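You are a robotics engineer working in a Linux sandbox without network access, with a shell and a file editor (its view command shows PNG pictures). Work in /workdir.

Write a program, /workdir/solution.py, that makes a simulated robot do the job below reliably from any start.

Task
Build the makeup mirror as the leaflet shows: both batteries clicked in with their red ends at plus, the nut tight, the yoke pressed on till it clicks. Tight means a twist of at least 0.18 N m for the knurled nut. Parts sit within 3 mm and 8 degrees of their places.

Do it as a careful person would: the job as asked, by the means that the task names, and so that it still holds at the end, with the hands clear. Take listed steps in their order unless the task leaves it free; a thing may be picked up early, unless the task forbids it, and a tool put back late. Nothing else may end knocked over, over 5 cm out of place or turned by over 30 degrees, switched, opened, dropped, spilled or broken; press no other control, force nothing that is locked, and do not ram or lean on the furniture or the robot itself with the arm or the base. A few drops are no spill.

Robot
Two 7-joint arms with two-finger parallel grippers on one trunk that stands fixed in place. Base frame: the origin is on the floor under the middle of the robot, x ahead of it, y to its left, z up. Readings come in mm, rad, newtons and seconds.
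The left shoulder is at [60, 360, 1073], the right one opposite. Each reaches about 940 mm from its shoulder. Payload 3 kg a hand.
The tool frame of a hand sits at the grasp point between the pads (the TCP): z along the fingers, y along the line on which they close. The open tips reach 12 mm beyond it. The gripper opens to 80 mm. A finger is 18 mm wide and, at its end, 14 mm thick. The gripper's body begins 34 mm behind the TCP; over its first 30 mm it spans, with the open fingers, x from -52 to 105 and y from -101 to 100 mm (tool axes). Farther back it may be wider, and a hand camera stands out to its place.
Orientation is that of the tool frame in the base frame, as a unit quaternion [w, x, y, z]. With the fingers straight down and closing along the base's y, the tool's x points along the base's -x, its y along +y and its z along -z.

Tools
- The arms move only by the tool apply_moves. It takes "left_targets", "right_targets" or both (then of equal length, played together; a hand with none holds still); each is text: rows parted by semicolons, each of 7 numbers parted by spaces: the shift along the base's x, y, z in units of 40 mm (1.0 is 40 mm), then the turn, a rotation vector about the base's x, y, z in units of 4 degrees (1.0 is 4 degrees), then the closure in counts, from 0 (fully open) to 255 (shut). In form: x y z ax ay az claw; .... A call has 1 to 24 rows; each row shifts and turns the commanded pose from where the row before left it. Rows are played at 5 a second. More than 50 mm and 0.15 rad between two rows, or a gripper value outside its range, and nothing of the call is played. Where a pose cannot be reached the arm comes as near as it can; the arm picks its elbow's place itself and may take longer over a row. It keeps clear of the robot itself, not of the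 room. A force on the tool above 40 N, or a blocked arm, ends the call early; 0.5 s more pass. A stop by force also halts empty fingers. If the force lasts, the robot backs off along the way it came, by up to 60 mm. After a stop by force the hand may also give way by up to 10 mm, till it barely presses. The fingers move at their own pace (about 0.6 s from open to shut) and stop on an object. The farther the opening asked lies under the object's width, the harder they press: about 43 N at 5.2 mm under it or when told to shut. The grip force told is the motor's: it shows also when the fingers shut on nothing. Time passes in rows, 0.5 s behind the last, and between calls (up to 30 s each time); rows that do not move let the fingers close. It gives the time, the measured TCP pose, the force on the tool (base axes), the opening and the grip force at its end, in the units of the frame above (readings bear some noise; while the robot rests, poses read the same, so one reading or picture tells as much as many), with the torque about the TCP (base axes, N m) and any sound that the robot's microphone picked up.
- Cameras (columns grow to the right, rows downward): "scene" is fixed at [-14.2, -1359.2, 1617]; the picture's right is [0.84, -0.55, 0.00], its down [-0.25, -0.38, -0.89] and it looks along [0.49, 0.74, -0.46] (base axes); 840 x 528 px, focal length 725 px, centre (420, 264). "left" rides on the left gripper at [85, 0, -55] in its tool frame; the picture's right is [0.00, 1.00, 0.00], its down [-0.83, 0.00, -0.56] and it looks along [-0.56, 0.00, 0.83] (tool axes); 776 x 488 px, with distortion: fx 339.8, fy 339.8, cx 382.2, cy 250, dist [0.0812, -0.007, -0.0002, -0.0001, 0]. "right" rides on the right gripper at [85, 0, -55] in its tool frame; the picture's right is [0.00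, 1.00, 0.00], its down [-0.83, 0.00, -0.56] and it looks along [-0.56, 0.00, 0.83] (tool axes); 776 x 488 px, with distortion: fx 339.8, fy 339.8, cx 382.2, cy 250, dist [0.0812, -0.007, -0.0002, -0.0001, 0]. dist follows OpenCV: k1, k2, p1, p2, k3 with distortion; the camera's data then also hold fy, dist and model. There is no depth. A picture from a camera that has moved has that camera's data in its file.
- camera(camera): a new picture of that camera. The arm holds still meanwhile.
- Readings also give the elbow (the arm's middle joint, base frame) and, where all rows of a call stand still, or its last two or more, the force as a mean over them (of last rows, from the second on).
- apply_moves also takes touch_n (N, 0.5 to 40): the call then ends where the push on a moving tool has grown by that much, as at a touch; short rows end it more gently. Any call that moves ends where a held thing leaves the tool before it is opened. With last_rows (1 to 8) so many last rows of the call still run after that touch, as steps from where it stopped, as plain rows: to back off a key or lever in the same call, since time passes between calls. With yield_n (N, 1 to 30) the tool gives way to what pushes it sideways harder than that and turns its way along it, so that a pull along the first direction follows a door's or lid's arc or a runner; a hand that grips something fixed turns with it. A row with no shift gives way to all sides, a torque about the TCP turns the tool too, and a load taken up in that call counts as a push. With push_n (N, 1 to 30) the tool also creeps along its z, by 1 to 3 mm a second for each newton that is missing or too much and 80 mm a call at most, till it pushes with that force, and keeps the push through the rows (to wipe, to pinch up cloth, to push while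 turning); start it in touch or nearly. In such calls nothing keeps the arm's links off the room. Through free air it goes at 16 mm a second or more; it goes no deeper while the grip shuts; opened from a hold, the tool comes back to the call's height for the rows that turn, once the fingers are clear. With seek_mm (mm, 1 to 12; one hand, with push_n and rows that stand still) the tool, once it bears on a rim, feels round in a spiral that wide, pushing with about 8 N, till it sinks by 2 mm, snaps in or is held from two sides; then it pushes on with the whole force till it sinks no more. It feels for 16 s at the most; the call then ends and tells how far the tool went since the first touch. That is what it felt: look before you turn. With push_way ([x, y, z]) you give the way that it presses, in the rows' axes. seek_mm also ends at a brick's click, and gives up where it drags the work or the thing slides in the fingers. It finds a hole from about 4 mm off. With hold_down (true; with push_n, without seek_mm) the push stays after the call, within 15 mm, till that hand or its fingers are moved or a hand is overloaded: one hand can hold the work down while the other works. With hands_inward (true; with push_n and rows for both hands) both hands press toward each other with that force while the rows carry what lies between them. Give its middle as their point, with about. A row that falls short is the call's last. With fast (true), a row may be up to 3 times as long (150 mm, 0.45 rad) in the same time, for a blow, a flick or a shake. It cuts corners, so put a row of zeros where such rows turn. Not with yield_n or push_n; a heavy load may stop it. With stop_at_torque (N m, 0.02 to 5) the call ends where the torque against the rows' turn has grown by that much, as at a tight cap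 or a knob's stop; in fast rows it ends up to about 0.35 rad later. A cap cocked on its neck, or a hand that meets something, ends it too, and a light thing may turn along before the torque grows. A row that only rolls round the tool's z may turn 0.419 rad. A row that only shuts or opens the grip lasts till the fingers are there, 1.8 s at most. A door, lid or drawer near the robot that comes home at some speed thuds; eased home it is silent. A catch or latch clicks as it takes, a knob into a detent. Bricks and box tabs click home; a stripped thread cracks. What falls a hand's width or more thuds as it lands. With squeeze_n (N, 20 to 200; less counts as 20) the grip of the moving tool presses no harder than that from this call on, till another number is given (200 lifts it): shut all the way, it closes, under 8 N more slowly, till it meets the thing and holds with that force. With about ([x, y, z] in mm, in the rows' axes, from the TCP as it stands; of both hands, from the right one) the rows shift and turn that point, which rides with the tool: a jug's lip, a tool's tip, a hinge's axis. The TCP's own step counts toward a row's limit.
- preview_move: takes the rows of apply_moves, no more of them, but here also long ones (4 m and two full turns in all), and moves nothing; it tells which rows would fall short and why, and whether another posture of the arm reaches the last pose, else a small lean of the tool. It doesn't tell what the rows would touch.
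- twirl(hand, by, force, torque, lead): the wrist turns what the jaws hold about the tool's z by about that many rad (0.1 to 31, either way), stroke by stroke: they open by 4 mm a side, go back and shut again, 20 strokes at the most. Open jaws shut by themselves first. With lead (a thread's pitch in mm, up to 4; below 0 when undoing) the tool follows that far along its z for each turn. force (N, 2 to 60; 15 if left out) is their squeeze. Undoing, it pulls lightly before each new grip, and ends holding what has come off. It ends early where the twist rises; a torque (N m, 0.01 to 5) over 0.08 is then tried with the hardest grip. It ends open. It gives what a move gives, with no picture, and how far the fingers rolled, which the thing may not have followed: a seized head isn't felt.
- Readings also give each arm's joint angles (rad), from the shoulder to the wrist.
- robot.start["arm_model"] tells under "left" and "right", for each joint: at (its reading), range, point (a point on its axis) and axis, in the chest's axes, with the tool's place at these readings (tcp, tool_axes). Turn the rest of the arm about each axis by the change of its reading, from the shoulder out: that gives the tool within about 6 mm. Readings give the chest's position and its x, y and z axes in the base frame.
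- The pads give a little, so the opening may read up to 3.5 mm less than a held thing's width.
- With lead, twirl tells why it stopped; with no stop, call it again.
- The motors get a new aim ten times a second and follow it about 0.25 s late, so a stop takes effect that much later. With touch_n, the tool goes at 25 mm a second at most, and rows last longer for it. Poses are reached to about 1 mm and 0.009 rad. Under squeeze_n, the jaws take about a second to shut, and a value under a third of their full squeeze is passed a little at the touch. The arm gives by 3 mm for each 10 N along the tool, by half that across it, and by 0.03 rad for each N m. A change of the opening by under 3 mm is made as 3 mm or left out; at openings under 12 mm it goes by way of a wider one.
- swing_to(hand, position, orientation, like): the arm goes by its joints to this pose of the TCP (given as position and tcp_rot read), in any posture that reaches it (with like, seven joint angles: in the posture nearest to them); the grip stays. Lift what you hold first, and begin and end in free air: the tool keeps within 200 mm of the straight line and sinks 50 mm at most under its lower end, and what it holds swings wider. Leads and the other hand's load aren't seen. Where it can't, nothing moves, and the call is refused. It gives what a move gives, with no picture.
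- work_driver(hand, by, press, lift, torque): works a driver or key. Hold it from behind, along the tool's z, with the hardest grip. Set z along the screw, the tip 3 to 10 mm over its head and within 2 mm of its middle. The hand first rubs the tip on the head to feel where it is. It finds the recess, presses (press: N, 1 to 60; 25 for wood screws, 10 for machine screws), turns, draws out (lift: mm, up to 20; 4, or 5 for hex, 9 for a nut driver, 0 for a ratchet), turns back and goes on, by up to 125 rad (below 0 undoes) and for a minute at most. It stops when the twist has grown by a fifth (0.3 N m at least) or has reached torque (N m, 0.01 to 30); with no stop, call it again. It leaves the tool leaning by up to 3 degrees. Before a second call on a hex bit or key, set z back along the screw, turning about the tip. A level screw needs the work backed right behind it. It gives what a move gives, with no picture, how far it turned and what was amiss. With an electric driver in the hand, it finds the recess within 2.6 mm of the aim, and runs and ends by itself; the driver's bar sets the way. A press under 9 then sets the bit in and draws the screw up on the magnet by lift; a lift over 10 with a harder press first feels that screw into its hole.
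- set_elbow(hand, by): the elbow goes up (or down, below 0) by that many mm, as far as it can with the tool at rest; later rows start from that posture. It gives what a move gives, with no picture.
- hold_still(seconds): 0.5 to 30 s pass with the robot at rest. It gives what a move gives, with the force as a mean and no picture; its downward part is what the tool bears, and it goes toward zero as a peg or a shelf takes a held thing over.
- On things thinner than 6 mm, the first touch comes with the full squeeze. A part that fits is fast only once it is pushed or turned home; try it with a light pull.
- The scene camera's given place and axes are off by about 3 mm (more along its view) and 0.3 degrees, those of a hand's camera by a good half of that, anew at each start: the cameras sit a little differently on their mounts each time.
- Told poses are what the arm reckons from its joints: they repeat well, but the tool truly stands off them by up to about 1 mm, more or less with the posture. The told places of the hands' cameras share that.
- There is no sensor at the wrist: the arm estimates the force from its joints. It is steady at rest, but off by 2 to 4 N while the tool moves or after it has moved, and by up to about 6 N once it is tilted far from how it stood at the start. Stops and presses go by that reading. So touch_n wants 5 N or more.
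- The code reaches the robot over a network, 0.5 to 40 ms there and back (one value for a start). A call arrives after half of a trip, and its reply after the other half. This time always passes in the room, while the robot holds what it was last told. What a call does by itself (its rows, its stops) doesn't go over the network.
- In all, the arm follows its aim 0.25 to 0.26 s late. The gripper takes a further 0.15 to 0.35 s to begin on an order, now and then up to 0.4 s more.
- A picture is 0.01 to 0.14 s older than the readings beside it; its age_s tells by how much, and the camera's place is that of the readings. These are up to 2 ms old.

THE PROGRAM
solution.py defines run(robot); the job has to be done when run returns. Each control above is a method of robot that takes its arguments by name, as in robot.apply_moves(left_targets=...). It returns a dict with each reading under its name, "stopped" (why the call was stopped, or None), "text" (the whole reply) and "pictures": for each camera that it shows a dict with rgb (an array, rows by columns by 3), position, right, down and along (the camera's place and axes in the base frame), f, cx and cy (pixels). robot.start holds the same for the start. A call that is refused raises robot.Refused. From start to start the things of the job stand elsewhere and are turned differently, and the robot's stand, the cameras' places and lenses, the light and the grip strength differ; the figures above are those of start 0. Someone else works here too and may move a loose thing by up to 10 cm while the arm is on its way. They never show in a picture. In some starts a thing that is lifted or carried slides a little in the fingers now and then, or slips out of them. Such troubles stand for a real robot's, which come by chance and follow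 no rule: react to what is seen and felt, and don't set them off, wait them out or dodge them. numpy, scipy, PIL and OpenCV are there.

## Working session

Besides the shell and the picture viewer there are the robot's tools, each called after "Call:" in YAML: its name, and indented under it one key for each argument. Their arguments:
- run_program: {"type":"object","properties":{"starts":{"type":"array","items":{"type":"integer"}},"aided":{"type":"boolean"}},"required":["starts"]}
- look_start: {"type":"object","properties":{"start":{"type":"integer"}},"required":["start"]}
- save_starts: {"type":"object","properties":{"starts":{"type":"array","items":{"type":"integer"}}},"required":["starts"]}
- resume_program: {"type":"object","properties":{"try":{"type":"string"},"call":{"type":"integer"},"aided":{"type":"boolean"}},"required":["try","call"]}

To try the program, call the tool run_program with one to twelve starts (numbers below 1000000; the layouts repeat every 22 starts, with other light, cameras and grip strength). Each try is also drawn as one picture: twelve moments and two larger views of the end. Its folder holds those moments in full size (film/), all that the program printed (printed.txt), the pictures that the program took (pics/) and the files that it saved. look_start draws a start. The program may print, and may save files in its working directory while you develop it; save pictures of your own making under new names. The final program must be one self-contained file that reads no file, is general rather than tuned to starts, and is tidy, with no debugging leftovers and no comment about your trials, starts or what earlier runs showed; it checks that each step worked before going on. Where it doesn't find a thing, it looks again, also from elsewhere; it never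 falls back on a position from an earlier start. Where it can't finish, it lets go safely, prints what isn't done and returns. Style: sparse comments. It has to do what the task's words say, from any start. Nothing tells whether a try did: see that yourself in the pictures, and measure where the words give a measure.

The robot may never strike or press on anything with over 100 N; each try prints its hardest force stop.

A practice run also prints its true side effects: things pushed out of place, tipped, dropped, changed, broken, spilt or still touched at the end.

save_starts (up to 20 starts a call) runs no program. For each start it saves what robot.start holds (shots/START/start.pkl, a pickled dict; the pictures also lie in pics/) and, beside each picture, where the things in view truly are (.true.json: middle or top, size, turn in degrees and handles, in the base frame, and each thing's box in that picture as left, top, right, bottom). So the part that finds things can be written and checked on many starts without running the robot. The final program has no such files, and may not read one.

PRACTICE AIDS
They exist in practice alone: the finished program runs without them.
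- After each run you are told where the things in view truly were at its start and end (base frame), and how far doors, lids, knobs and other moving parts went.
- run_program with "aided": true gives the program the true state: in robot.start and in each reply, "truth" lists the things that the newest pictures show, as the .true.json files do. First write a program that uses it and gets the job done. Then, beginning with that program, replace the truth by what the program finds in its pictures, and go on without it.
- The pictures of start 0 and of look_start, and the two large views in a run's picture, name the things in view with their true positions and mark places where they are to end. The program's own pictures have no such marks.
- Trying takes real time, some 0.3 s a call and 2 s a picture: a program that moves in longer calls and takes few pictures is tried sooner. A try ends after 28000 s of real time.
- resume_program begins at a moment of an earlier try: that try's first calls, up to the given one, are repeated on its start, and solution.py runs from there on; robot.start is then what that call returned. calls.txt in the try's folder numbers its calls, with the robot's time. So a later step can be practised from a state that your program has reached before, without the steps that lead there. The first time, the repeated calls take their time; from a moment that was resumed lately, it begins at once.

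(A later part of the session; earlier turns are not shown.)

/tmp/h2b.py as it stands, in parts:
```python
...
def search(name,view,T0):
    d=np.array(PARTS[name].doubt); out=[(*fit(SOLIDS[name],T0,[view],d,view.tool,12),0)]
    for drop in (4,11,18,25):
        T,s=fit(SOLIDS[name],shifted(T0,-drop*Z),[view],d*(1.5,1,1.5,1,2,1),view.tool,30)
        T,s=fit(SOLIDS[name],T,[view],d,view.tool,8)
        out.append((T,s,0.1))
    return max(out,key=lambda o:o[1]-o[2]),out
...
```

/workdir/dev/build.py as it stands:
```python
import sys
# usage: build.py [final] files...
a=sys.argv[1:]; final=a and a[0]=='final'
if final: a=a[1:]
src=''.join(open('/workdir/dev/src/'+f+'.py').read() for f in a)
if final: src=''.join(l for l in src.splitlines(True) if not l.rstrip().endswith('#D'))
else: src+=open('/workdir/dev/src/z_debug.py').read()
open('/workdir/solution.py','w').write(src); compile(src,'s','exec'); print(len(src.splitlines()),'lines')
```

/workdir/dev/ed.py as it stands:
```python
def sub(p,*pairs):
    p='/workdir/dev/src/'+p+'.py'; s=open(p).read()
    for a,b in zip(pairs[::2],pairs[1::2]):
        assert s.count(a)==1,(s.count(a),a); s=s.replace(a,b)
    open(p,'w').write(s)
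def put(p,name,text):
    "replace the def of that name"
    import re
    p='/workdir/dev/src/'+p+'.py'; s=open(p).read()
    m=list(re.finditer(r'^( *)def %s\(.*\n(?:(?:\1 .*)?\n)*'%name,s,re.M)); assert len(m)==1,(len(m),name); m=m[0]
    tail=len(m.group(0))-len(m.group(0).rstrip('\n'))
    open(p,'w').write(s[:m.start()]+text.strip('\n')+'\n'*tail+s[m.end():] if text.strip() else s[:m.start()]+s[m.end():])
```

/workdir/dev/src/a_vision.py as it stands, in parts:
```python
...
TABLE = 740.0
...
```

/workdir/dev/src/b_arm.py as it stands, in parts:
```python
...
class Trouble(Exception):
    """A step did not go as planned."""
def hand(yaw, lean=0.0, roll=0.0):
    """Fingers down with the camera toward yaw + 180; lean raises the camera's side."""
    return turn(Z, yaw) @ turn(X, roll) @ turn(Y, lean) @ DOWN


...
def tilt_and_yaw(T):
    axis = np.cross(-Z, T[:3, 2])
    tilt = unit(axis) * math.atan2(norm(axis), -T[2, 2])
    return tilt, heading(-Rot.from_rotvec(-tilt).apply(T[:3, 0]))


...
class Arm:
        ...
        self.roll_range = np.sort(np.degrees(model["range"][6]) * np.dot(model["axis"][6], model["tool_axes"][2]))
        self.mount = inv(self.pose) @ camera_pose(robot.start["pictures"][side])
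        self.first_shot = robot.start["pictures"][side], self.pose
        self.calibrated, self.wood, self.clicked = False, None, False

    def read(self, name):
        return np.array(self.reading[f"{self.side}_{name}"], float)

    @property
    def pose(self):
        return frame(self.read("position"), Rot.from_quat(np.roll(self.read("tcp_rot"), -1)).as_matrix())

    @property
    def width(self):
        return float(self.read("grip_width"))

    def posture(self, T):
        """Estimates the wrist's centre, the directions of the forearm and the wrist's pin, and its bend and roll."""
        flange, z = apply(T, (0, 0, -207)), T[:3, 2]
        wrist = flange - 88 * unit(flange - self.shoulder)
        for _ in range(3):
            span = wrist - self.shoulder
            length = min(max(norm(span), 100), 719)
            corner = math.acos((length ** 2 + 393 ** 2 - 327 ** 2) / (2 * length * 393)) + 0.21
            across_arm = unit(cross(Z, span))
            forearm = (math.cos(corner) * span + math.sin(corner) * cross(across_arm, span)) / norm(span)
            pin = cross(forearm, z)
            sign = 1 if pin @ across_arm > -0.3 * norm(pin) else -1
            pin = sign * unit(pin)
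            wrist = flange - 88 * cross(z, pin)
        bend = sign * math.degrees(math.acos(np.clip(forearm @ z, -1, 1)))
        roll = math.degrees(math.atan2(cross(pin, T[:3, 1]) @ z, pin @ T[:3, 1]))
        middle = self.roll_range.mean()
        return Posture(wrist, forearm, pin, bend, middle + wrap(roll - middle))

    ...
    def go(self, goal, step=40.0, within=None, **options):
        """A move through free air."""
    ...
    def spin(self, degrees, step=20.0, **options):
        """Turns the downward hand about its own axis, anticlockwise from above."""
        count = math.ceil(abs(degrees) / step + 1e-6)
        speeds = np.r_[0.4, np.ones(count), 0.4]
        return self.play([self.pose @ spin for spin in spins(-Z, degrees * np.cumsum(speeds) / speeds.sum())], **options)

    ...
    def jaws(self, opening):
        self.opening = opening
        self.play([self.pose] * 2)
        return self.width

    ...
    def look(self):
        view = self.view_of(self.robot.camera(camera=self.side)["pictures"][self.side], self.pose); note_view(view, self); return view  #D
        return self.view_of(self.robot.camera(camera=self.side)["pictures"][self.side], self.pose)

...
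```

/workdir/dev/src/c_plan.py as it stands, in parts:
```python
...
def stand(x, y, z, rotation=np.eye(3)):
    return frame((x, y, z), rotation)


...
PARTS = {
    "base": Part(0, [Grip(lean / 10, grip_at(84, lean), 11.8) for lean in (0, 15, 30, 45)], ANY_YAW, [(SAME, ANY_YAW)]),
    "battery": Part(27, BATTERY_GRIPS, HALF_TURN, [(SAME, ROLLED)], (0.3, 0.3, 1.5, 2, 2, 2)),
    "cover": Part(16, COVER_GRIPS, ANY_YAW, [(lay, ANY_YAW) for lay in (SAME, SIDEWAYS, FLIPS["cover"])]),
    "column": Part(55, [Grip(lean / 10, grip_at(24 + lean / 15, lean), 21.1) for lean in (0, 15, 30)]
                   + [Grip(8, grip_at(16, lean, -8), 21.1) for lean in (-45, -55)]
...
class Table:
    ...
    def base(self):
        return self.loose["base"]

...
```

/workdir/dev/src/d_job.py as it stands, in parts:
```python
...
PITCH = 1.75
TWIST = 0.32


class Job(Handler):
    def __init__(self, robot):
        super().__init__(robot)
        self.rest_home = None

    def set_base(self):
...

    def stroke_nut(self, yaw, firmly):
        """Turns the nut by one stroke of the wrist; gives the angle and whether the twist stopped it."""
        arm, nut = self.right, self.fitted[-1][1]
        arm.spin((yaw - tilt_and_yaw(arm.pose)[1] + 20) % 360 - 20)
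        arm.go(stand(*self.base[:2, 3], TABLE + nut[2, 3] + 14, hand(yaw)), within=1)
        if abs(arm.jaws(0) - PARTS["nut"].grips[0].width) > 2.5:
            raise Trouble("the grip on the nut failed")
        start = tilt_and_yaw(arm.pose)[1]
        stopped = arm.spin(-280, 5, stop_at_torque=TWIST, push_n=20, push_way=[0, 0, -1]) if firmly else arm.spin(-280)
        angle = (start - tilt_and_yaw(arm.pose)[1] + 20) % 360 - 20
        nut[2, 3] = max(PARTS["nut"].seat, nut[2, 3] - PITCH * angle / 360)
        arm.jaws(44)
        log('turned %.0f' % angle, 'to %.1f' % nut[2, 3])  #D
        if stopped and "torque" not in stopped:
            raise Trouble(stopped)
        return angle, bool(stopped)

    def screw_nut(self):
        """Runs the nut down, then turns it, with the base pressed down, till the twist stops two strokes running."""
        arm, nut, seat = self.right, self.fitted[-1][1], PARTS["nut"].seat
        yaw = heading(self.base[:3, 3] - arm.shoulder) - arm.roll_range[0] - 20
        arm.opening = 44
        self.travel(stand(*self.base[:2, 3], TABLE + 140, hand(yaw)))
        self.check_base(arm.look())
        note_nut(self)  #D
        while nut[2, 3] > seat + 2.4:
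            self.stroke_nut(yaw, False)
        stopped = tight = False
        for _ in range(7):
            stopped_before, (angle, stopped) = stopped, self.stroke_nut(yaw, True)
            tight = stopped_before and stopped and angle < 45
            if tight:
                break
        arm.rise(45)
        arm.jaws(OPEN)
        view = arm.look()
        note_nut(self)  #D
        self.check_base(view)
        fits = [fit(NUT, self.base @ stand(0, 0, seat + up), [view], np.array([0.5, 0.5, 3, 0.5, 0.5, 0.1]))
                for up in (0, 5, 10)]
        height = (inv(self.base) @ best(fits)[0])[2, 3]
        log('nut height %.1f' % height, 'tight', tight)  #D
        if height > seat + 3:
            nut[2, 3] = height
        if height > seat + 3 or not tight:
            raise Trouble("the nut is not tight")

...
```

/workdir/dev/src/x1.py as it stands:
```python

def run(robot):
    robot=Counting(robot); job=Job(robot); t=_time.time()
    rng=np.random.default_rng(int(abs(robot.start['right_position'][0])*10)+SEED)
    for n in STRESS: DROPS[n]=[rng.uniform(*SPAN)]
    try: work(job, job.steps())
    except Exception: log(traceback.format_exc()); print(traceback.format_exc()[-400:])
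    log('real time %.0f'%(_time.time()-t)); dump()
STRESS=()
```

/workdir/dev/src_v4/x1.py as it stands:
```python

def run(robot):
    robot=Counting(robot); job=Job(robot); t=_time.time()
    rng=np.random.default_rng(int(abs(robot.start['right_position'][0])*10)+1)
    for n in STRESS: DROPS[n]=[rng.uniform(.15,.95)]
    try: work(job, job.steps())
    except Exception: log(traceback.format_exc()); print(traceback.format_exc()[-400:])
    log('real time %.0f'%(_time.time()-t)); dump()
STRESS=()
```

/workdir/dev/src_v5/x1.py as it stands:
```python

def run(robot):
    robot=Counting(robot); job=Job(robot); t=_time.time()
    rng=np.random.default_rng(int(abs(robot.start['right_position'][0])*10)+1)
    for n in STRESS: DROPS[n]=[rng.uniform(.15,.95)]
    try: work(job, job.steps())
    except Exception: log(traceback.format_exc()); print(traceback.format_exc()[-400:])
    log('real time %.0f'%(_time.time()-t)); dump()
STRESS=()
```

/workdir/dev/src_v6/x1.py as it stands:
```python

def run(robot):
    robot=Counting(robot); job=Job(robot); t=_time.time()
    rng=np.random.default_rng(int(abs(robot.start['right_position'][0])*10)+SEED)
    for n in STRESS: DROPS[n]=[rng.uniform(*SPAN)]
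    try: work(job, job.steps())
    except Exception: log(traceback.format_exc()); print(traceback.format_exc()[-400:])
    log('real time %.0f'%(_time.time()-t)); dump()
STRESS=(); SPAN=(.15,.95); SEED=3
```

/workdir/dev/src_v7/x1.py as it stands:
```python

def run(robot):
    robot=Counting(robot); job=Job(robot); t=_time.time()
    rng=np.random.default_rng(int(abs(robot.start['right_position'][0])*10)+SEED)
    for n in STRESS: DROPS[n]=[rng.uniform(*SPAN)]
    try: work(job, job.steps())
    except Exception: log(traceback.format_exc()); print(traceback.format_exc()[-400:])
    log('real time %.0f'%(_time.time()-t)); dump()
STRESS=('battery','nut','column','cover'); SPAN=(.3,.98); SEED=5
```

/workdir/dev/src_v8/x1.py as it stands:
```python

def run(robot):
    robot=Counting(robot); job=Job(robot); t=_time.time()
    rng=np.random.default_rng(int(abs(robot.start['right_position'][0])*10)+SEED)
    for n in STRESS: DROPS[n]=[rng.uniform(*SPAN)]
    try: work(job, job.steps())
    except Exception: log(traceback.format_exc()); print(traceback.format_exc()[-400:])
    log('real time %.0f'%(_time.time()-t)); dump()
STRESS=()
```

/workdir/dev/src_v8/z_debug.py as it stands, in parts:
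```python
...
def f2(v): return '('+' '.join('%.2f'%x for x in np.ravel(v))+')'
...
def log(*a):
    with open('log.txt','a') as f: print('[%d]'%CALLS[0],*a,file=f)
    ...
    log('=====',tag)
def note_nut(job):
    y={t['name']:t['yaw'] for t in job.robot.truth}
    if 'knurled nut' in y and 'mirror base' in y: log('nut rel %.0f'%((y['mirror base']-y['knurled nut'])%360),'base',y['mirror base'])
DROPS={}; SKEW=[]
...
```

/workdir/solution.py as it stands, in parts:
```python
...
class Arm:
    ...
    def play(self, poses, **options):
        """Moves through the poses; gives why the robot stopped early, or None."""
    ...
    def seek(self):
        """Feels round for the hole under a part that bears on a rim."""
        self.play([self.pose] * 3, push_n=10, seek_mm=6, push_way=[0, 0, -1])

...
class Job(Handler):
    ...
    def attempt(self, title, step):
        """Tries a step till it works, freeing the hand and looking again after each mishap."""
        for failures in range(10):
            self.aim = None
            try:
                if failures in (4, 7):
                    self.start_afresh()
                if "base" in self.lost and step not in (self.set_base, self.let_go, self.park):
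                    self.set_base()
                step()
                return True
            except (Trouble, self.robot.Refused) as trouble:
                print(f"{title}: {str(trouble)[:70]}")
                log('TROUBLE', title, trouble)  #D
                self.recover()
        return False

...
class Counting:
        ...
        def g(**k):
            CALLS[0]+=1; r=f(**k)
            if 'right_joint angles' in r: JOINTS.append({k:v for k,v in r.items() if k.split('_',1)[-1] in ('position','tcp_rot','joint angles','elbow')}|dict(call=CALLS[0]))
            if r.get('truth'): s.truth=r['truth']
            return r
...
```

```bash
cd /workdir; cat > /tmp/e.py <<'EOF'
exec(open('/workdir/dev/ed.py').read())
sub('d_job', 'TWIST = 0.32\n', 'TWIST = 0.3\nPRESSING = dict(push_n=20, push_way=[0, 0, -1])\n',
 '        self.rest_home = None\n', '        self.rest_home, self.idle_twists = None, []\n')
put('d_job','stroke_nut','''
    def grip_nut(self, yaw):
        """Winds the wrist back and grips the nut, noting what the free hand reads for no twist."""
        arm, nut = self.right, self.fitted[-1][1]
        arm.spin((yaw - tilt_and_yaw(arm.pose)[1] + 20) % 360 - 20)
        self.idle_twists.append(arm.twist)
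        arm.go(stand(*self.base[:2, 3], TABLE + nut[2, 3] + 14, hand(yaw)), within=1)
        self.idle_twists.append(arm.twist)
        arm.look(); note_nut(self, 'nut now')  #D
        if abs(arm.jaws(0) - PARTS["nut"].grips[0].width) > 2.5:
            raise Trouble("the grip on the nut failed")

    def stroke_nut(self, yaw, firmly):
        """Turns the nut by one stroke of the wrist; tells whether it may have reached its seat."""
        arm, nut, seat = self.right, self.fitted[-1][1], PARTS["nut"].seat
        self.grip_nut(yaw)
        stopped = arm.spin(-280, 5, stop_at_torque=TWIST, **PRESSING) if firmly else arm.spin(-280)
        angle = (yaw - tilt_and_yaw(arm.pose)[1] + 20) % 360 - 20
        nut[2, 3] = max(seat, nut[2, 3] - PITCH * angle / 360)
        arm.jaws(44)
        log('turned %.0f' % angle, 'to %.1f' % nut[2, 3])  #D
        if stopped and "torque" not in stopped:
            raise Trouble(stopped)
        return bool(stopped) or nut[2, 3] == seat

    def wring_nut(self, yaw):
        """Turns the nut on in small steps; tells whether the twist, as a mean over four of them, has reached TWIST."""
        arm, twists, tight = self.right, [], False
        self.grip_nut(yaw)
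        while len(twists) < 14 and not tight:
            stopped = arm.spin(-4, hold_down=True, **PRESSING)
            if stopped:
                raise Trouble(stopped)
            twists.append(arm.twist - np.mean(self.idle_twists))
            tight = sum(twists[-4:]) > 4 * TWIST
        arm.jaws(44)
        log('turned %.0f' % (4 * len(twists)), 'wrung', f2(twists), 'idle %.2f %.2f' % (np.mean(self.idle_twists), np.std(self.idle_twists)))  #D
        return tight
''')
sub('d_job',
'''"""Runs the nut down, then turns it, with the base pressed down, till the twist stops two strokes running."""''',
'''"""Runs the nut down, then tightens it while pressing the base onto the table."""''',
'''        stopped = tight = False
        for _ in range(7):
            stopped_before, (angle, stopped) = stopped, self.stroke_nut(yaw, True)
            tight = stopped_before and stopped and angle < 45
            if tight:
                break
''','''        tight = any(self.stroke_nut(yaw, True) and self.wring_nut(yaw) for _ in range(6))
''')
sub('b_arm','''    def posture(self, T):''','''    @property
    def twist(self):
        return float(self.read("wrist_torque")[2])

    def posture(self, T):''')
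sub('z_debug',"def note_nut(job):","def note_nut(job,tag='nut rel'):","log('nut rel %.0f'%(","log(tag,'%.0f'%(")
EOF
python3 /tmp/e.py; dev/mk x1; cat > dev/nut.py <<'EOF'
import glob,re,sys
for d in sorted(glob.glob('runs/%s_start*'%sys.argv[1])):
    t=open(d+'/log.txt').read()
    rel=[float(x) for x in re.findall(r'nut rel (\d+)',t)]
    if len(rel)<2: print(d,'no nut'); continue
    seg=t[t.index('nut rel'):t.rindex('nut rel')+40]; out=[]; hand=0; b0=None
    for l in seg.splitlines():
        m=re.search(r'\] turned (-?\d+)(.*)',l)
        if m:
            hand+=int(m[1])
            if hand>1700: out.append(m[1]+(m[2] if 'wrung' in l else ''))
        m=re.search(r'nut (?:now|rel) (\d+) base (\S+)',l)
        if m:
            true=float(m[1])-rel[0]; true+=360*round((hand-true)/360); b0=float(m[2]) if b0 is None else b0
            if hand>1600: out.append('[%d b%d]'%(true,(b0-float(m[2])+180)%360-180))
    print(d[5:],' '.join(out), 'CRACK' if 'crack' in t else '')
EOF
```

```text
2108 lines
```

Call:
run_program:
  starts: [95,61,68,13,74,53,3,77]
  aided: true

```text
start 95: the program crashed; ended at 0 s after 0 calls; force stops 0; side effects: none; picture: runs/063_start95/film.png
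truly, at the start (base frame, mm): mirror base middle [783.0, -191.0, 794.0], turned -130.0 degrees; battery cover middle [680.0, 264.0, 759.0], turned 67.0 degrees; column middle [785.0, 50.0, 752.0], turned 140.0 degrees; mirror head middle [837.0, -406.0, 813.0], turned -69.0 degrees; battery middle [663.0, 19.0, 755.0], turned -53.0 degrees; battery middle [698.0, 45.0, 755.0], turned 127.0 degrees; knurled nut middle [548.0, 128.0, 746.0], turned 151.0 degrees; yoke middle [582.0, -273.0, 797.0], turned -78.0 degrees; yoke rest middle [582.0, -273.0, 752.0], turned -78.0 degrees; battery rest middle [680.0, 32.0, 746.0], turned -53.0 degrees
truly, at the end (base frame, mm): mirror base middle [783.0, -191.0, 794.0], turned -130.0 degrees; battery cover middle [680.0, 264.0, 759.0], turned 67.0 degrees; column middle [785.0, 50.0, 752.0], turned 140.0 degrees; mirror head middle [837.0, -406.0, 813.0], turned -69.0 degrees; battery middle [663.0, 19.0, 755.0], turned -53.0 degrees; battery middle [698.0, 45.0, 755.0], turned 127.0 degrees; knurled nut middle [548.0, 128.0, 746.0], turned 151.0 degrees; yoke middle [582.0, -273.0, 797.0], turned -78.0 degrees; yoke rest middle [582.0, -273.0, 752.0], turned -78.0 degrees; battery rest middle [680.0, 32.0, 746.0], turned -53.0 degrees
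Traceback (most recent call last):
  File "solution.py", line 2046, in run
    rng=np.random.default_rng(int(abs(robot.start['right_position'][0])*10)+SEED)
                                                                            ^^^^
NameError: name 'SEED' is not defined. Did you mean: 'SHEET'?

start 61: the program crashed; ended at 0 s after 0 calls; force stops 0; side effects: none; picture: runs/063_start61/film.png
truly, at the start (base frame, mm): mirror base middle [808.0, -117.0, 794.0], turned -160.0 degrees; battery cover middle [803.0, 77.0, 759.0], turned 129.0 degrees; column middle [684.0, 318.0, 752.0], turned 145.0 degrees; mirror head middle [894.0, -333.0, 813.0], turned -116.0 degrees; battery middle [611.0, 38.0, 755.0], turned -67.0 degrees; battery middle [652.0, 55.0, 755.0], turned 113.0 degrees; knurled nut middle [736.0, 289.0, 746.0], turned 11.0 degrees; yoke middle [615.0, -342.0, 797.0], turned -104.0 degrees; yoke rest middle [615.0, -342.0, 752.0], turned -104.0 degrees
truly, at the end (base frame, mm): mirror base middle [808.0, -117.0, 794.0], turned -160.0 degrees; battery cover middle [803.0, 77.0, 759.0], turned 129.0 degrees; column middle [684.0, 318.0, 752.0], turned 145.0 degrees; mirror head middle [894.0, -333.0, 813.0], turned -116.0 degrees; battery middle [611.0, 38.0, 755.0], turned -67.0 degrees; battery middle [652.0, 55.0, 755.0], turned 113.0 degrees; knurled nut middle [736.0, 289.0, 746.0], turned 11.0 degrees; yoke middle [615.0, -342.0, 797.0], turned -104.0 degrees; yoke rest middle [615.0, -342.0, 752.0], turned -104.0 degrees
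Traceback (most recent call last):
  File "solution.py", line 2046, in run
    rng=np.random.default_rng(int(abs(robot.start['right_position'][0])*10)+SEED)
                                                                            ^^^^
NameError: name 'SEED' is not defined. Did you mean: 'SHEET'?

start 68: the program crashed; ended at 0 s after 0 calls; force stops 0; side effects: none; picture: runs/063_start68/film.png
truly, at the start (base frame, mm): mirror base middle [740.0, -76.0, 794.0], turned -114.0 degrees; battery cover middle [643.0, 217.0, 759.0], turned 168.0 degrees; column middle [597.0, -88.0, 752.0], turned -48.0 degrees; mirror head middle [770.0, -533.0, 813.0], turned -81.0 degrees; battery middle [485.0, 14.0, 755.0], turned -94.0 degrees; battery middle [529.0, 10.0, 755.0], turned 86.0 degrees; knurled nut middle [756.0, 86.0, 746.0], turned 45.0 degrees; yoke middle [582.0, -342.0, 797.0], turned -100.0 degrees; yoke rest middle [582.0, -342.0, 752.0], turned -100.0 degrees; battery rest middle [507.0, 12.0, 746.0], turned -94.0 degrees
truly, at the end (base frame, mm): mirror base middle [740.0, -76.0, 794.0], turned -114.0 degrees; battery cover middle [643.0, 217.0, 759.0], turned 168.0 degrees; column middle [597.0, -88.0, 752.0], turned -48.0 degrees; mirror head middle [770.0, -533.0, 813.0], turned -81.0 degrees; battery middle [485.0, 14.0, 755.0], turned -94.0 degrees; battery middle [529.0, 10.0, 755.0], turned 86.0 degrees; knurled nut middle [756.0, 86.0, 746.0], turned 45.0 degrees; yoke middle [582.0, -342.0, 797.0], turned -100.0 degrees; yoke rest middle [582.0, -342.0, 752.0], turned -100.0 degrees; battery rest middle [507.0, 12.0, 746.0], turned -94.0 degrees
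Traceback (most recent call last):
  File "solution.py", line 2046, in run
    rng=np.random.default_rng(int(abs(robot.start['right_position'][0])*10)+SEED)
                                                                            ^^^^
NameError: name 'SEED' is not defined. Did you mean: 'SHEET'?

start 13: the program crashed; ended at 0 s after 0 calls; force stops 0; side effects: none; picture: runs/063_start13/film.png
truly, at the start (base frame, mm): mirror base middle [781.0, -97.0, 794.0], turned -90.0 degrees; battery cover middle [860.0, 74.0, 759.0], turned 101.0 degrees; column middle [631.0, 170.0, 752.0], turned -17.0 degrees; mirror head middle [842.0, -460.0, 813.0], turned -58.0 degrees; battery middle [633.0, 33.0, 755.0], turned -62.0 degrees; battery middle [672.0, 53.0, 755.0], turned 118.0 degrees; knurled nut middle [678.0, 314.0, 746.0], turned -11.0 degrees; yoke middle [627.0, -371.0, 797.0], turned -58.0 degrees; yoke rest middle [627.0, -371.0, 752.0], turned -58.0 degrees; battery rest middle [653.0, 43.0, 746.0], turned -62.0 degrees
truly, at the end (base frame, mm): mirror base middle [781.0, -97.0, 794.0], turned -90.0 degrees; battery cover middle [860.0, 74.0, 759.0], turned 101.0 degrees; column middle [631.0, 170.0, 752.0], turned -17.0 degrees; mirror head middle [842.0, -460.0, 813.0], turned -58.0 degrees; battery middle [633.0, 33.0, 755.0], turned -62.0 degrees; battery middle [672.0, 53.0, 755.0], turned 118.0 degrees; knurled nut middle [678.0, 314.0, 746.0], turned -11.0 degrees; yoke middle [627.0, -371.0, 797.0], turned -58.0 degrees; yoke rest middle [627.0, -371.0, 752.0], turned -58.0 degrees; battery rest middle [653.0, 43.0, 746.0], turned -62.0 degrees
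Traceback (most recent call last):
  File "solution.py", line 2046, in run
    rng=np.random.default_rng(int(abs(robot.start['right_position'][0])*10)+SEED)
                                                                            ^^^^
NameError: name 'SEED' is not defined. Did you mean: 'SHEET'?

start 74: the program crashed; ended at 0 s after 0 calls; force stops 0; side effects: none; picture: runs/063_start74/film.png
truly, at the start (base frame, mm): mirror base middle [692.0, -198.0, 794.0], turned 173.0 degrees; battery cover middle [755.0, 148.0, 759.0], turned 139.0 degrees; column middle [738.0, -12.0, 752.0], turned -43.0 degrees; mirror head middle [838.0, -478.0, 813.0], turned -123.0 degrees; battery middle [527.0, 0.0, 755.0], turned -106.0 degrees; battery middle [570.0, -12.0, 755.0], turned 74.0 degrees; knurled nut middle [677.0, 328.0, 746.0], turned 160.0 degrees; yoke middle [633.0, -388.0, 797.0], turned -59.0 degrees; yoke rest middle [633.0, -388.0, 752.0], turned -59.0 degrees; battery rest middle [548.0, -6.0, 746.0], turned -106.0 degrees
truly, at the end (base frame, mm): mirror base middle [692.0, -198.0, 794.0], turned 173.0 degrees; battery cover middle [755.0, 148.0, 759.0], turned 139.0 degrees; column middle [738.0, -12.0, 752.0], turned -43.0 degrees; mirror head middle [838.0, -478.0, 813.0], turned -123.0 degrees; battery middle [527.0, 0.0, 755.0], turned -106.0 degrees; battery middle [570.0, -12.0, 755.0], turned 74.0 degrees; knurled nut middle [677.0, 328.0, 746.0], turned 160.0 degrees; yoke middle [633.0, -388.0, 797.0], turned -59.0 degrees; yoke rest middle [633.0, -388.0, 752.0], turned -59.0 degrees; battery rest middle [548.0, -6.0, 746.0], turned -106.0 degrees
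Traceback (most recent call last):
  File "solution.py", line 2046, in run
    rng=np.random.default_rng(int(abs(robot.start['right_position'][0])*10)+SEED)
                                                                            ^^^^
NameError: name 'SEED' is not defined. Did you mean: 'SHEET'?

start 53: the program crashed; ended at 0 s after 0 calls; force stops 0; side effects: none; picture: runs/063_start53/film.png
truly, at the start (base frame, mm): mirror base middle [770.0, 76.0, 794.0], turned -2.0 degrees; battery cover middle [753.0, 308.0, 759.0], turned -115.0 degrees; column middle [672.0, -52.0, 752.0], turned -177.0 degrees; mirror head middle [730.0, -387.0, 813.0], turned -94.0 degrees; battery middle [555.0, 45.0, 755.0], turned -78.0 degrees; battery middle [598.0, 54.0, 755.0], turned 102.0 degrees; knurled nut middle [594.0, 298.0, 746.0], turned 47.0 degrees; yoke middle [586.0, -416.0, 797.0], turned -89.0 degrees; battery rest middle [576.0, 50.0, 746.0], turned -78.0 degrees; yoke rest middle [586.0, -416.0, 752.0], turned -89.0 degrees; mirror rest middle [730.0, -387.0, 779.0], turned -94.0 degrees
truly, at the end (base frame, mm): mirror base middle [770.0, 76.0, 794.0], turned -2.0 degrees; battery cover middle [753.0, 308.0, 759.0], turned -115.0 degrees; column middle [672.0, -52.0, 752.0], turned -177.0 degrees; mirror head middle [730.0, -387.0, 813.0], turned -94.0 degrees; battery middle [555.0, 45.0, 755.0], turned -78.0 degrees; battery middle [598.0, 54.0, 755.0], turned 102.0 degrees; knurled nut middle [594.0, 298.0, 746.0], turned 47.0 degrees; yoke middle [586.0, -416.0, 797.0], turned -89.0 degrees; battery rest middle [576.0, 50.0, 746.0], turned -78.0 degrees; yoke rest middle [586.0, -416.0, 752.0], turned -89.0 degrees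; mirror rest middle [730.0, -387.0, 779.0], turned -94.0 degrees
Traceback (most recent call last):
  File "solution.py", line 2046, in run
    rng=np.random.default_rng(int(abs(robot.start['right_position'][0])*10)+SEED)
                                                                            ^^^^
NameError: name 'SEED' is not defined. Did you mean: 'SHEET'?

start 3: the program crashed; ended at 0 s after 0 calls; force stops 0; side effects: none; picture: runs/063_start3/film.png
truly, at the start (base frame, mm): mirror base middle [674.0, -212.0, 794.0], turned -101.0 degrees; battery cover middle [723.0, 16.0, 759.0], turned -101.0 degrees; column middle [566.0, -121.0, 752.0], turned 26.0 degrees; mirror head middle [774.0, -492.0, 813.0], turned -81.0 degrees; battery middle [552.0, -18.0, 755.0], turned -90.0 degrees; battery middle [596.0, -18.0, 755.0], turned 90.0 degrees; knurled nut middle [590.0, 173.0, 746.0], turned -120.0 degrees; yoke middle [596.0, -417.0, 797.0], turned -103.0 degrees; yoke rest middle [596.0, -417.0, 752.0], turned -103.0 degrees; mirror rest middle [774.0, -492.0, 779.0], turned -81.0 degrees; battery rest middle [574.0, -18.0, 746.0], turned -90.0 degrees
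truly, at the end (base frame, mm): mirror base middle [674.0, -212.0, 794.0], turned -101.0 degrees; battery cover middle [723.0, 16.0, 759.0], turned -101.0 degrees; column middle [566.0, -121.0, 752.0], turned 26.0 degrees; mirror head middle [774.0, -492.0, 813.0], turned -81.0 degrees; battery middle [552.0, -18.0, 755.0], turned -90.0 degrees; battery middle [596.0, -18.0, 755.0], turned 90.0 degrees; knurled nut middle [590.0, 173.0, 746.0], turned -120.0 degrees; yoke middle [596.0, -417.0, 797.0], turned -103.0 degrees; yoke rest middle [596.0, -417.0, 752.0], turned -103.0 degrees; mirror rest middle [774.0, -492.0, 779.0], turned -81.0 degrees; battery rest middle [574.0, -18.0, 746.0], turned -90.0 degrees
Traceback (most recent call last):
  File "solution.py", line 2046, in run
    rng=np.random.default_rng(int(abs(robot.start['right_position'][0])*10)+SEED)
                                                                            ^^^^
NameError: name 'SEED' is not defined. Did you mean: 'SHEET'?

start 77: the program crashed; ended at 0 s after 0 calls; force stops 0; side effects: none; picture: runs/063_start77/film.png
truly, at the start (base frame, mm): mirror base middle [691.0, -214.0, 794.0], turned -147.0 degrees; battery cover middle [500.0, -159.0, 759.0], turned 17.0 degrees; column middle [675.0, 206.0, 752.0], turned 72.0 degrees; mirror head middle [704.0, -482.0, 813.0], turned -88.0 degrees; battery middle [586.0, 112.0, 755.0], turned -106.0 degrees; battery middle [629.0, 101.0, 755.0], turned 74.0 degrees; knurled nut middle [576.0, 224.0, 746.0], turned -29.0 degrees; yoke middle [542.0, -436.0, 797.0], turned -104.0 degrees; battery rest middle [607.0, 106.0, 746.0], turned -106.0 degrees; yoke rest middle [542.0, -436.0, 752.0],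 turned -104.0 degrees
truly, at the end (base frame, mm): mirror base middle [691.0, -214.0, 794.0], turned -147.0 degrees; battery cover middle [500.0, -159.0, 759.0], turned 17.0 degrees; column middle [675.0, 206.0, 752.0], turned 72.0 degrees; mirror head middle [704.0, -482.0, 813.0], turned -88.0 degrees; battery middle [586.0, 112.0, 755.0], turned -106.0 degrees; battery middle [629.0, 101.0, 755.0], turned 74.0 degrees; knurled nut middle [576.0, 224.0, 746.0], turned -29.0 degrees; yoke middle [542.0, -436.0, 797.0], turned -104.0 degrees; battery rest middle [607.0, 106.0, 746.0], turned -106.0 degrees; yoke rest middle [542.0, -436.0, 752.0], turned -104.0 degrees
Traceback (most recent call last):
  File "solution.py", line 2046, in run
    rng=np.random.default_rng(int(abs(robot.start['right_position'][0])*10)+SEED)
                                                                            ^^^^
NameError: name 'SEED' is not defined. Did you mean: 'SHEET'?
```

```bash
cd /workdir; python3 dev/nut.py 063
```

```text
Traceback (most recent call last):
  File "/workdir/dev/nut.py", line 3, in <module>
    t=open(d+'/log.txt').read()
      ~~~~^^^^^^^^^^^^^^
FileNotFoundError: [Errno 2] No such file or directory: 'runs/063_start13/log.txt'
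```

```bash
cd /workdir; sed -i "s/^STRESS=()$/STRESS=(); SEED=0; SPAN=(0.2,0.9)/" dev/src/x1.py; dev/mk x1; tail -c 0 solution.py; python3 -c "
import runpy; g=runpy.run_path('solution.py'); print(g['SEED'],g['STRESS'])"
```

```text
2108 lines
0 ()
```

Call:
run_program:
  starts: [95,61,68,13,74,53,3,77]
  aided: true

```text
start 95: the program ran to its end; ended at 421 s after 296 calls; force stops 0; side effects: none; picture: runs/064_start95/film.png
truly, at the start (base frame, mm): mirror base middle [783.0, -191.0, 794.0], turned -130.0 degrees; battery cover middle [680.0, 264.0, 759.0], turned 67.0 degrees; column middle [785.0, 50.0, 752.0], turned 140.0 degrees; mirror head middle [837.0, -406.0, 813.0], turned -69.0 degrees; battery middle [663.0, 19.0, 755.0], turned -53.0 degrees; battery middle [698.0, 45.0, 755.0], turned 127.0 degrees; knurled nut middle [548.0, 128.0, 746.0], turned 151.0 degrees; yoke middle [582.0, -273.0, 797.0], turned -78.0 degrees; yoke rest middle [582.0, -273.0, 752.0], turned -78.0 degrees; battery rest middle [680.0, 32.0, 746.0], turned -53.0 degrees
truly, at the end (base frame, mm): mirror base middle [785.0, -189.0, 794.0], turned -142.0 degrees; battery cover middle [786.0, -189.0, 775.0], turned -30.0 degrees; column middle [785.0, -189.0, 807.0], turned 56.0 degrees; mirror head middle [786.0, -189.0, 919.0], turned 38.0 degrees; battery middle [802.0, -211.0, 767.0], turned -142.0 degrees; battery middle [769.0, -168.0, 767.0], turned -142.0 degrees; knurled nut middle [785.0, -189.0, 826.0], turned 86.0 degrees; yoke middle [785.0, -189.0, 880.0], turned -142.0 degrees; yoke rest middle [582.0, -273.0, 752.0], turned -81.0 degrees
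The mirror is built.

start 61: the program ran to its end; ended at 578 s after 449 calls; force stops 0; side effects: none; picture: runs/064_start61/film.png
truly, at the start (base frame, mm): mirror base middle [808.0, -117.0, 794.0], turned -160.0 degrees; battery cover middle [803.0, 77.0, 759.0], turned 129.0 degrees; column middle [684.0, 318.0, 752.0], turned 145.0 degrees; mirror head middle [894.0, -333.0, 813.0], turned -116.0 degrees; battery middle [611.0, 38.0, 755.0], turned -67.0 degrees; battery middle [652.0, 55.0, 755.0], turned 113.0 degrees; knurled nut middle [736.0, 289.0, 746.0], turned 11.0 degrees; yoke middle [615.0, -342.0, 797.0], turned -104.0 degrees; yoke rest middle [615.0, -342.0, 752.0], turned -104.0 degrees
truly, at the end (base frame, mm): mirror base middle [821.0, -173.0, 794.0], turned -177.0 degrees; battery cover middle [822.0, -173.0, 775.0], turned 132.0 degrees; column middle [821.0, -172.0, 807.0], turned 103.0 degrees; mirror head middle [820.0, -173.0, 919.0], turned -176.0 degrees; knurled nut middle [821.0, -173.0, 826.0], turned -44.0 degrees; yoke middle [821.0, -173.0, 880.0], turned -176.0 degrees; yoke rest middle [615.0, -342.0, 752.0], turned -105.0 degrees
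readying the base: the base's turn was not seen
The mirror is built.

start 68: the program ran to its end; ended at 435 s after 309 calls; force stops 1, the hardest at 40 N; side effects: none; picture: runs/064_start68/film.png
truly, at the start (base frame, mm): mirror base middle [740.0, -76.0, 794.0], turned -114.0 degrees; battery cover middle [643.0, 217.0, 759.0], turned 168.0 degrees; column middle [597.0, -88.0, 752.0], turned -48.0 degrees; mirror head middle [770.0, -533.0, 813.0], turned -81.0 degrees; battery middle [485.0, 14.0, 755.0], turned -94.0 degrees; battery middle [529.0, 10.0, 755.0], turned 86.0 degrees; knurled nut middle [756.0, 86.0, 746.0], turned 45.0 degrees; yoke middle [582.0, -342.0, 797.0], turned -100.0 degrees; yoke rest middle [582.0, -342.0, 752.0], turned -100.0 degrees; battery rest middle [507.0, 12.0, 746.0], turned -94.0 degrees
truly, at the end (base frame, mm): mirror base middle [741.0, -75.0, 794.0], turned -125.0 degrees; battery cover middle [741.0, -74.0, 775.0], turned 42.0 degrees; column middle [741.0, -74.0, 807.0], turned -68.0 degrees; mirror head middle [741.0, -75.0, 919.0], turned 55.0 degrees; battery middle [763.0, -90.0, 767.0], turned -125.0 degrees; battery middle [719.0, -59.0, 767.0], turned -125.0 degrees; knurled nut middle [741.0, -75.0, 826.0], turned -64.0 degrees; yoke middle [741.0, -75.0, 880.0], turned -125.0 degrees; yoke rest middle [582.0, -343.0, 752.0], turned -102.0 degrees
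The mirror is built.

start 13: the program ran to its end; ended at 558 s after 429 calls; force stops 0; side effects: none; picture: runs/064_start13/film.png
truly, at the start (base frame, mm): mirror base middle [781.0, -97.0, 794.0], turned -90.0 degrees; battery cover middle [860.0, 74.0, 759.0], turned 101.0 degrees; column middle [631.0, 170.0, 752.0], turned -17.0 degrees; mirror head middle [842.0, -460.0, 813.0], turned -58.0 degrees; battery middle [633.0, 33.0, 755.0], turned -62.0 degrees; battery middle [672.0, 53.0, 755.0], turned 118.0 degrees; knurled nut middle [678.0, 314.0, 746.0], turned -11.0 degrees; yoke middle [627.0, -371.0, 797.0], turned -58.0 degrees; yoke rest middle [627.0, -371.0, 752.0], turned -58.0 degrees; battery rest middle [653.0, 43.0, 746.0], turned -62.0 degrees
truly, at the end (base frame, mm): mirror base middle [743.0, -118.0, 794.0], turned -99.0 degrees; battery cover middle [743.0, -118.0, 775.0], turned 63.0 degrees; column middle [743.0, -118.0, 807.0], turned -42.0 degrees; mirror head middle [743.0, -118.0, 919.0], turned -98.0 degrees; knurled nut middle [743.0, -118.0, 826.0], turned -61.0 degrees; yoke middle [743.0, -118.0, 880.0], turned -98.0 degrees; yoke rest middle [627.0, -370.0, 752.0], turned -64.0 degrees
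The mirror is built.

start 74: the program ran to its end; ended at 466 s after 343 calls; force stops 0; side effects: none; picture: runs/064_start74/film.png
truly, at the start (base frame, mm): mirror base middle [692.0, -198.0, 794.0], turned 173.0 degrees; battery cover middle [755.0, 148.0, 759.0], turned 139.0 degrees; column middle [738.0, -12.0, 752.0], turned -43.0 degrees; mirror head middle [838.0, -478.0, 813.0], turned -123.0 degrees; battery middle [527.0, 0.0, 755.0], turned -106.0 degrees; battery middle [570.0, -12.0, 755.0], turned 74.0 degrees; knurled nut middle [677.0, 328.0, 746.0], turned 160.0 degrees; yoke middle [633.0, -388.0, 797.0], turned -59.0 degrees; yoke rest middle [633.0, -388.0, 752.0], turned -59.0 degrees; battery rest middle [548.0, -6.0, 746.0], turned -106.0 degrees
truly, at the end (base frame, mm): mirror base middle [695.0, -198.0, 794.0], turned 145.0 degrees; battery cover middle [695.0, -199.0, 775.0], turned 135.0 degrees; column middle [695.0, -198.0, 807.0], turned -77.0 degrees; mirror head middle [695.0, -199.0, 919.0], turned -34.0 degrees; knurled nut middle [695.0, -198.0, 826.0], turned 66.0 degrees; yoke middle [695.0, -198.0, 880.0], turned -34.0 degrees; yoke rest middle [633.0, -388.0, 752.0], turned -65.0 degrees
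The mirror is built.

start 53: the program ran to its end; ended at 570 s after 415 calls; force stops 0; side effects: none; picture: runs/064_start53/film.png
truly, at the start (base frame, mm): mirror base middle [770.0, 76.0, 794.0], turned -2.0 degrees; battery cover middle [753.0, 308.0, 759.0], turned -115.0 degrees; column middle [672.0, -52.0, 752.0], turned -177.0 degrees; mirror head middle [730.0, -387.0, 813.0], turned -94.0 degrees; battery middle [555.0, 45.0, 755.0], turned -78.0 degrees; battery middle [598.0, 54.0, 755.0], turned 102.0 degrees; knurled nut middle [594.0, 298.0, 746.0], turned 47.0 degrees; yoke middle [586.0, -416.0, 797.0], turned -89.0 degrees; battery rest middle [576.0, 50.0, 746.0], turned -78.0 degrees; yoke rest middle [586.0, -416.0, 752.0], turned -89.0 degrees; mirror rest middle [730.0, -387.0, 779.0], turned -94.0 degrees
truly, at the end (base frame, mm): mirror base middle [722.0, 25.0, 794.0], turned 13.0 degrees; battery cover middle [721.0, 25.0, 775.0], turned -56.0 degrees; column middle [721.0, 25.0, 807.0], turned 180.0 degrees; mirror head middle [722.0, 26.0, 919.0], turned 13.0 degrees; battery middle [727.0, -1.0, 767.0], turned 13.0 degrees; battery middle [716.0, 52.0, 767.0], turned 13.0 degrees; knurled nut middle [722.0, 25.0, 826.0], turned -26.0 degrees; yoke middle [722.0, 25.0, 880.0], turned 13.0 degrees; yoke rest middle [586.0, -415.0, 752.0], turned -93.0 degrees; mirror rest middle [729.0, -387.0, 779.0], turned -94.0 degrees
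the mirror head: the head slid in the fingers
The mirror is built.

start 3: the program ran to its end; ended at 421 s after 299 calls; force stops 0; side effects: none; picture: runs/064_start3/film.png
truly, at the start (base frame, mm): mirror base middle [674.0, -212.0, 794.0], turned -101.0 degrees; battery cover middle [723.0, 16.0, 759.0], turned -101.0 degrees; column middle [566.0, -121.0, 752.0], turned 26.0 degrees; mirror head middle [774.0, -492.0, 813.0], turned -81.0 degrees; battery middle [552.0, -18.0, 755.0], turned -90.0 degrees; battery middle [596.0, -18.0, 755.0], turned 90.0 degrees; knurled nut middle [590.0, 173.0, 746.0], turned -120.0 degrees; yoke middle [596.0, -417.0, 797.0], turned -103.0 degrees; yoke rest middle [596.0, -417.0, 752.0], turned -103.0 degrees; mirror rest middle [774.0, -492.0, 779.0], turned -81.0 degrees; battery rest middle [574.0, -18.0, 746.0], turned -90.0 degrees
truly, at the end (base frame, mm): mirror base middle [674.0, -213.0, 794.0], turned -132.0 degrees; battery cover middle [674.0, -213.0, 775.0], turned 156.0 degrees; column middle [674.0, -212.0, 807.0], turned -16.0 degrees; mirror head middle [673.0, -213.0, 919.0], turned 49.0 degrees; battery middle [694.0, -231.0, 767.0], turned -132.0 degrees; battery middle [654.0, -195.0, 767.0], turned -132.0 degrees; knurled nut middle [674.0, -213.0, 826.0], turned 170.0 degrees; yoke middle [674.0, -213.0, 880.0], turned -132.0 degrees; yoke rest middle [596.0, -416.0, 752.0], turned -107.0 degrees
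The mirror is built.

start 77: the program ran to its end; ended at 471 s after 330 calls; force stops 0; side effects: none; picture: runs/064_start77/film.png
truly, at the start (base frame, mm): mirror base middle [691.0, -214.0, 794.0], turned -147.0 degrees; battery cover middle [500.0, -159.0, 759.0], turned 17.0 degrees; column middle [675.0, 206.0, 752.0], turned 72.0 degrees; mirror head middle [704.0, -482.0, 813.0], turned -88.0 degrees; battery middle [586.0, 112.0, 755.0], turned -106.0 degrees; battery middle [629.0, 101.0, 755.0], turned 74.0 degrees; knurled nut middle [576.0, 224.0, 746.0], turned -29.0 degrees; yoke middle [542.0, -436.0, 797.0], turned -104.0 degrees; battery rest middle [607.0, 106.0, 746.0], turned -106.0 degrees; yoke rest middle [542.0, -436.0, 752.0], turned -104.0 degrees
truly, at the end (base frame, mm): mirror base middle [672.0, -143.0, 794.0], turned -137.0 degrees; battery cover middle [672.0, -143.0, 775.0], turned -90.0 degrees; column middle [672.0, -142.0, 807.0], turned -6.0 degrees; mirror head middle [672.0, -142.0, 919.0], turned 43.0 degrees; battery middle [653.0, -123.0, 767.0], turned -136.0 degrees; battery middle [690.0, -162.0, 767.0], turned -136.0 degrees; knurled nut middle [672.0, -143.0, 826.0], turned -74.0 degrees; yoke middle [672.0, -143.0, 880.0], turned -137.0 degrees; yoke rest middle [542.0, -436.0, 752.0], turned -107.0 degrees; mirror rest middle [703.0, -482.0, 779.0], turned -88.0 degrees
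the first battery: the base is not where it was
The mirror is built.
```

```bash
cd /workdir; python3 dev/nut.py 064
```

```text
064_start13 [1677 b4] 185 [1860 b4] 56 wrung (0.07 0.10 0.07 0.14 -0.02 0.09 -0.09 0.01 0.14 0.16 -0.07 0.20 0.08 0.02) idle 0.01 0.10 [1913 b4] 249 [2163 b4] 16 wrung (-0.04 0.33 0.40 0.54) idle -0.00 0.10 [2170 b4] 
064_start3 [1650 b31] 280 [1926 b31] 245 [2162 b31] 20 wrung (0.03 0.28 0.37 0.50 0.60) idle -0.02 0.06 [2173 b31] 
064_start53 [1673 b5] 280 [1950 b5] 223 [2165 b5] 20 wrung (0.17 0.15 0.22 0.38 0.49) idle -0.08 0.06 [2170 b5] 
064_start61 [1664 b15] 280 [1948 b17] 228 [2170 b16] 24 wrung (0.15 0.15 0.17 0.17 0.36 0.53) idle 0.10 0.06 [2172 b17] 
064_start68 [1664 b11] 280 [1948 b11] 228 [2172 b11] 24 wrung (0.07 0.12 0.12 0.22 0.35 0.72) idle 0.01 0.08 [2175 b11] 
064_start74 [1649 b29] 280 [1935 b29] 242 [2170 b28] 12 wrung (0.42 0.43 0.52) idle -0.02 0.10 [2171 b28] 
064_start77 [1677 b2] 280 [1954 b2] 209 [2169 b2] 28 wrung (0.26 0.37 0.25 0.30 0.21 0.38 0.44) idle -0.10 0.09 [2172 b2] 
064_start95 [1669 b12] 280 [1950 b12] 215 [2165 b12] 20 wrung (0.07 0.17 0.37 0.35 0.40) idle -0.01 0.04 [2172 b12] 
```

```bash
cd /workdir; python3 - <<'EOF'
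import glob,re,collections,pickle
C=collections.Counter(); T=collections.defaultdict(list)
for d in sorted(glob.glob('runs/0[56][0-9]_start*')+glob.glob('runs/04[024]_start*')):
    try: t=open(d+'/log.txt').read()
    except: continue
    pend=[]
    for l in t.splitlines():
        m=re.search(r'\] click (\w+) height (\S+)',l)
        if m: pend.append((m[1],m[2]))
        m=re.search(r'===== (.*)',l)
        if m:
            if pend:
                C[m[1],pend[-1][0]]+=1
                if pend[-1][0]=='False': print(d,m[1],pend)
            pend=[]
    if '===== the mirror head' in t:
        seg=t[:t.index('===== the mirror head')]; last=[l for l in seg.splitlines() if '] look ' in l][-1]
        for n,tilt in re.findall(r'(\w+) \([^)]*\) y-?\d+ t(\d+)',last): T[n].append(int(tilt))
print(C)
for n,v in T.items():
    if n!='battery': print(n,sorted(collections.Counter(v).items()))
EOF
```

```text
runs/044_start69 the second battery [('False', '1.0'), ('True', '1.1'), ('False', '0.9')]
runs/044_start74 the first battery [('True', '2.4'), ('False', '0.4')]
Counter({('the first battery', 'True'): 63, ('the second battery', 'True'): 60, ('the yoke', 'True'): 56, ('the second battery', 'False'): 1, ('the first battery', 'False'): 1})
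head [(0, 53), (180, 2)]
yoke [(0, 55)]
```

```bash
cd /workdir; cat > /tmp/e.py <<'EOF'
exec(open('/workdir/dev/ed.py').read())
sub('d_job','''print(f"{title}: {str(trouble)[:70]}")''','''print(f"{title}: {str(trouble).partition(';')[0]}")''',
'''self.play([self.pose] * 3''' if False else '''        self.idle_twists.append(arm.twist)
        arm.look(); note_nut(self, 'nut now')  #D
''','''        self.idle_twists.append(arm.twist)
''')
EOF
python3 /tmp/e.py; python3 dev/build.py final a_vision a2_parts b_arm c_plan d_job e_run; rm -rf dev/src_v9; cp -r dev/src dev/src_v9; cp solution.py dev/final_v9.py; sed -n '/def grip_nut/,/def put_yoke/p' solution.py; grep -n "open(\|truth\| log(\|note_\|SKEW\|STRESS\|save_" solution.py; awk 'length>128' solution.py
```

```text
2005 lines
    def grip_nut(self, yaw):
        """Winds the wrist back and grips the nut, noting what the free hand reads for no twist."""
        arm, nut = self.right, self.fitted[-1][1]
        arm.spin((yaw - tilt_and_yaw(arm.pose)[1] + 20) % 360 - 20)
        self.idle_twists.append(arm.twist)
        arm.go(stand(*self.base[:2, 3], TABLE + nut[2, 3] + 14, hand(yaw)), within=1)
        self.idle_twists.append(arm.twist)
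        if abs(arm.jaws(0) - PARTS["nut"].grips[0].width) > 2.5:
            raise Trouble("the grip on the nut failed")

    def stroke_nut(self, yaw, firmly):
        """Turns the nut by one stroke of the wrist; tells whether it may have reached its seat."""
        arm, nut, seat = self.right, self.fitted[-1][1], PARTS["nut"].seat
        self.grip_nut(yaw)
        stopped = arm.spin(-280, 5, stop_at_torque=TWIST, **PRESSING) if firmly else arm.spin(-280)
        angle = (yaw - tilt_and_yaw(arm.pose)[1] + 20) % 360 - 20
        nut[2, 3] = max(seat, nut[2, 3] - PITCH * angle / 360)
        arm.jaws(44)
        if stopped and "torque" not in stopped:
            raise Trouble(stopped)
        return bool(stopped) or nut[2, 3] == seat

    def wring_nut(self, yaw):
        """Turns the nut on in small steps; tells whether the twist, as a mean over four of them, has reached TWIST."""
        arm, twists, tight = self.right, [], False
        self.grip_nut(yaw)
        while len(twists) < 14 and not tight:
            stopped = arm.spin(-4, hold_down=True, **PRESSING)
            if stopped:
                raise Trouble(stopped)
            twists.append(arm.twist - np.mean(self.idle_twists))
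            tight = sum(twists[-4:]) > 4 * TWIST
        arm.jaws(44)
        return tight

    def screw_nut(self):
        """Runs the nut down, then tightens it while pressing the base onto the table."""
        arm, nut, seat = self.right, self.fitted[-1][1], PARTS["nut"].seat
        yaw = heading(self.base[:3, 3] - arm.shoulder) - arm.roll_range[0] - 20
        arm.opening = 44
        self.travel(stand(*self.base[:2, 3], TABLE + 140, hand(yaw)))
        self.check_base(arm.look())
        while nut[2, 3] > seat + 2.4:
            self.stroke_nut(yaw, False)
        tight = any(self.stroke_nut(yaw, True) and self.wring_nut(yaw) for _ in range(6))
        arm.rise(45)
        arm.jaws(OPEN)
        view = arm.look()
        self.check_base(view)
        fits = [fit(NUT, self.base @ stand(0, 0, seat + up), [view], np.array([0.5, 0.5, 3, 0.5, 0.5, 0.1]))
                for up in (0, 5, 10)]
        height = (inv(self.base) @ best(fits)[0])[2, 3]
        if height > seat + 3:
            nut[2, 3] = height
        if height > seat + 3 or not tight:
            raise Trouble("the nut is not tight")

    def put_yoke(self):
```

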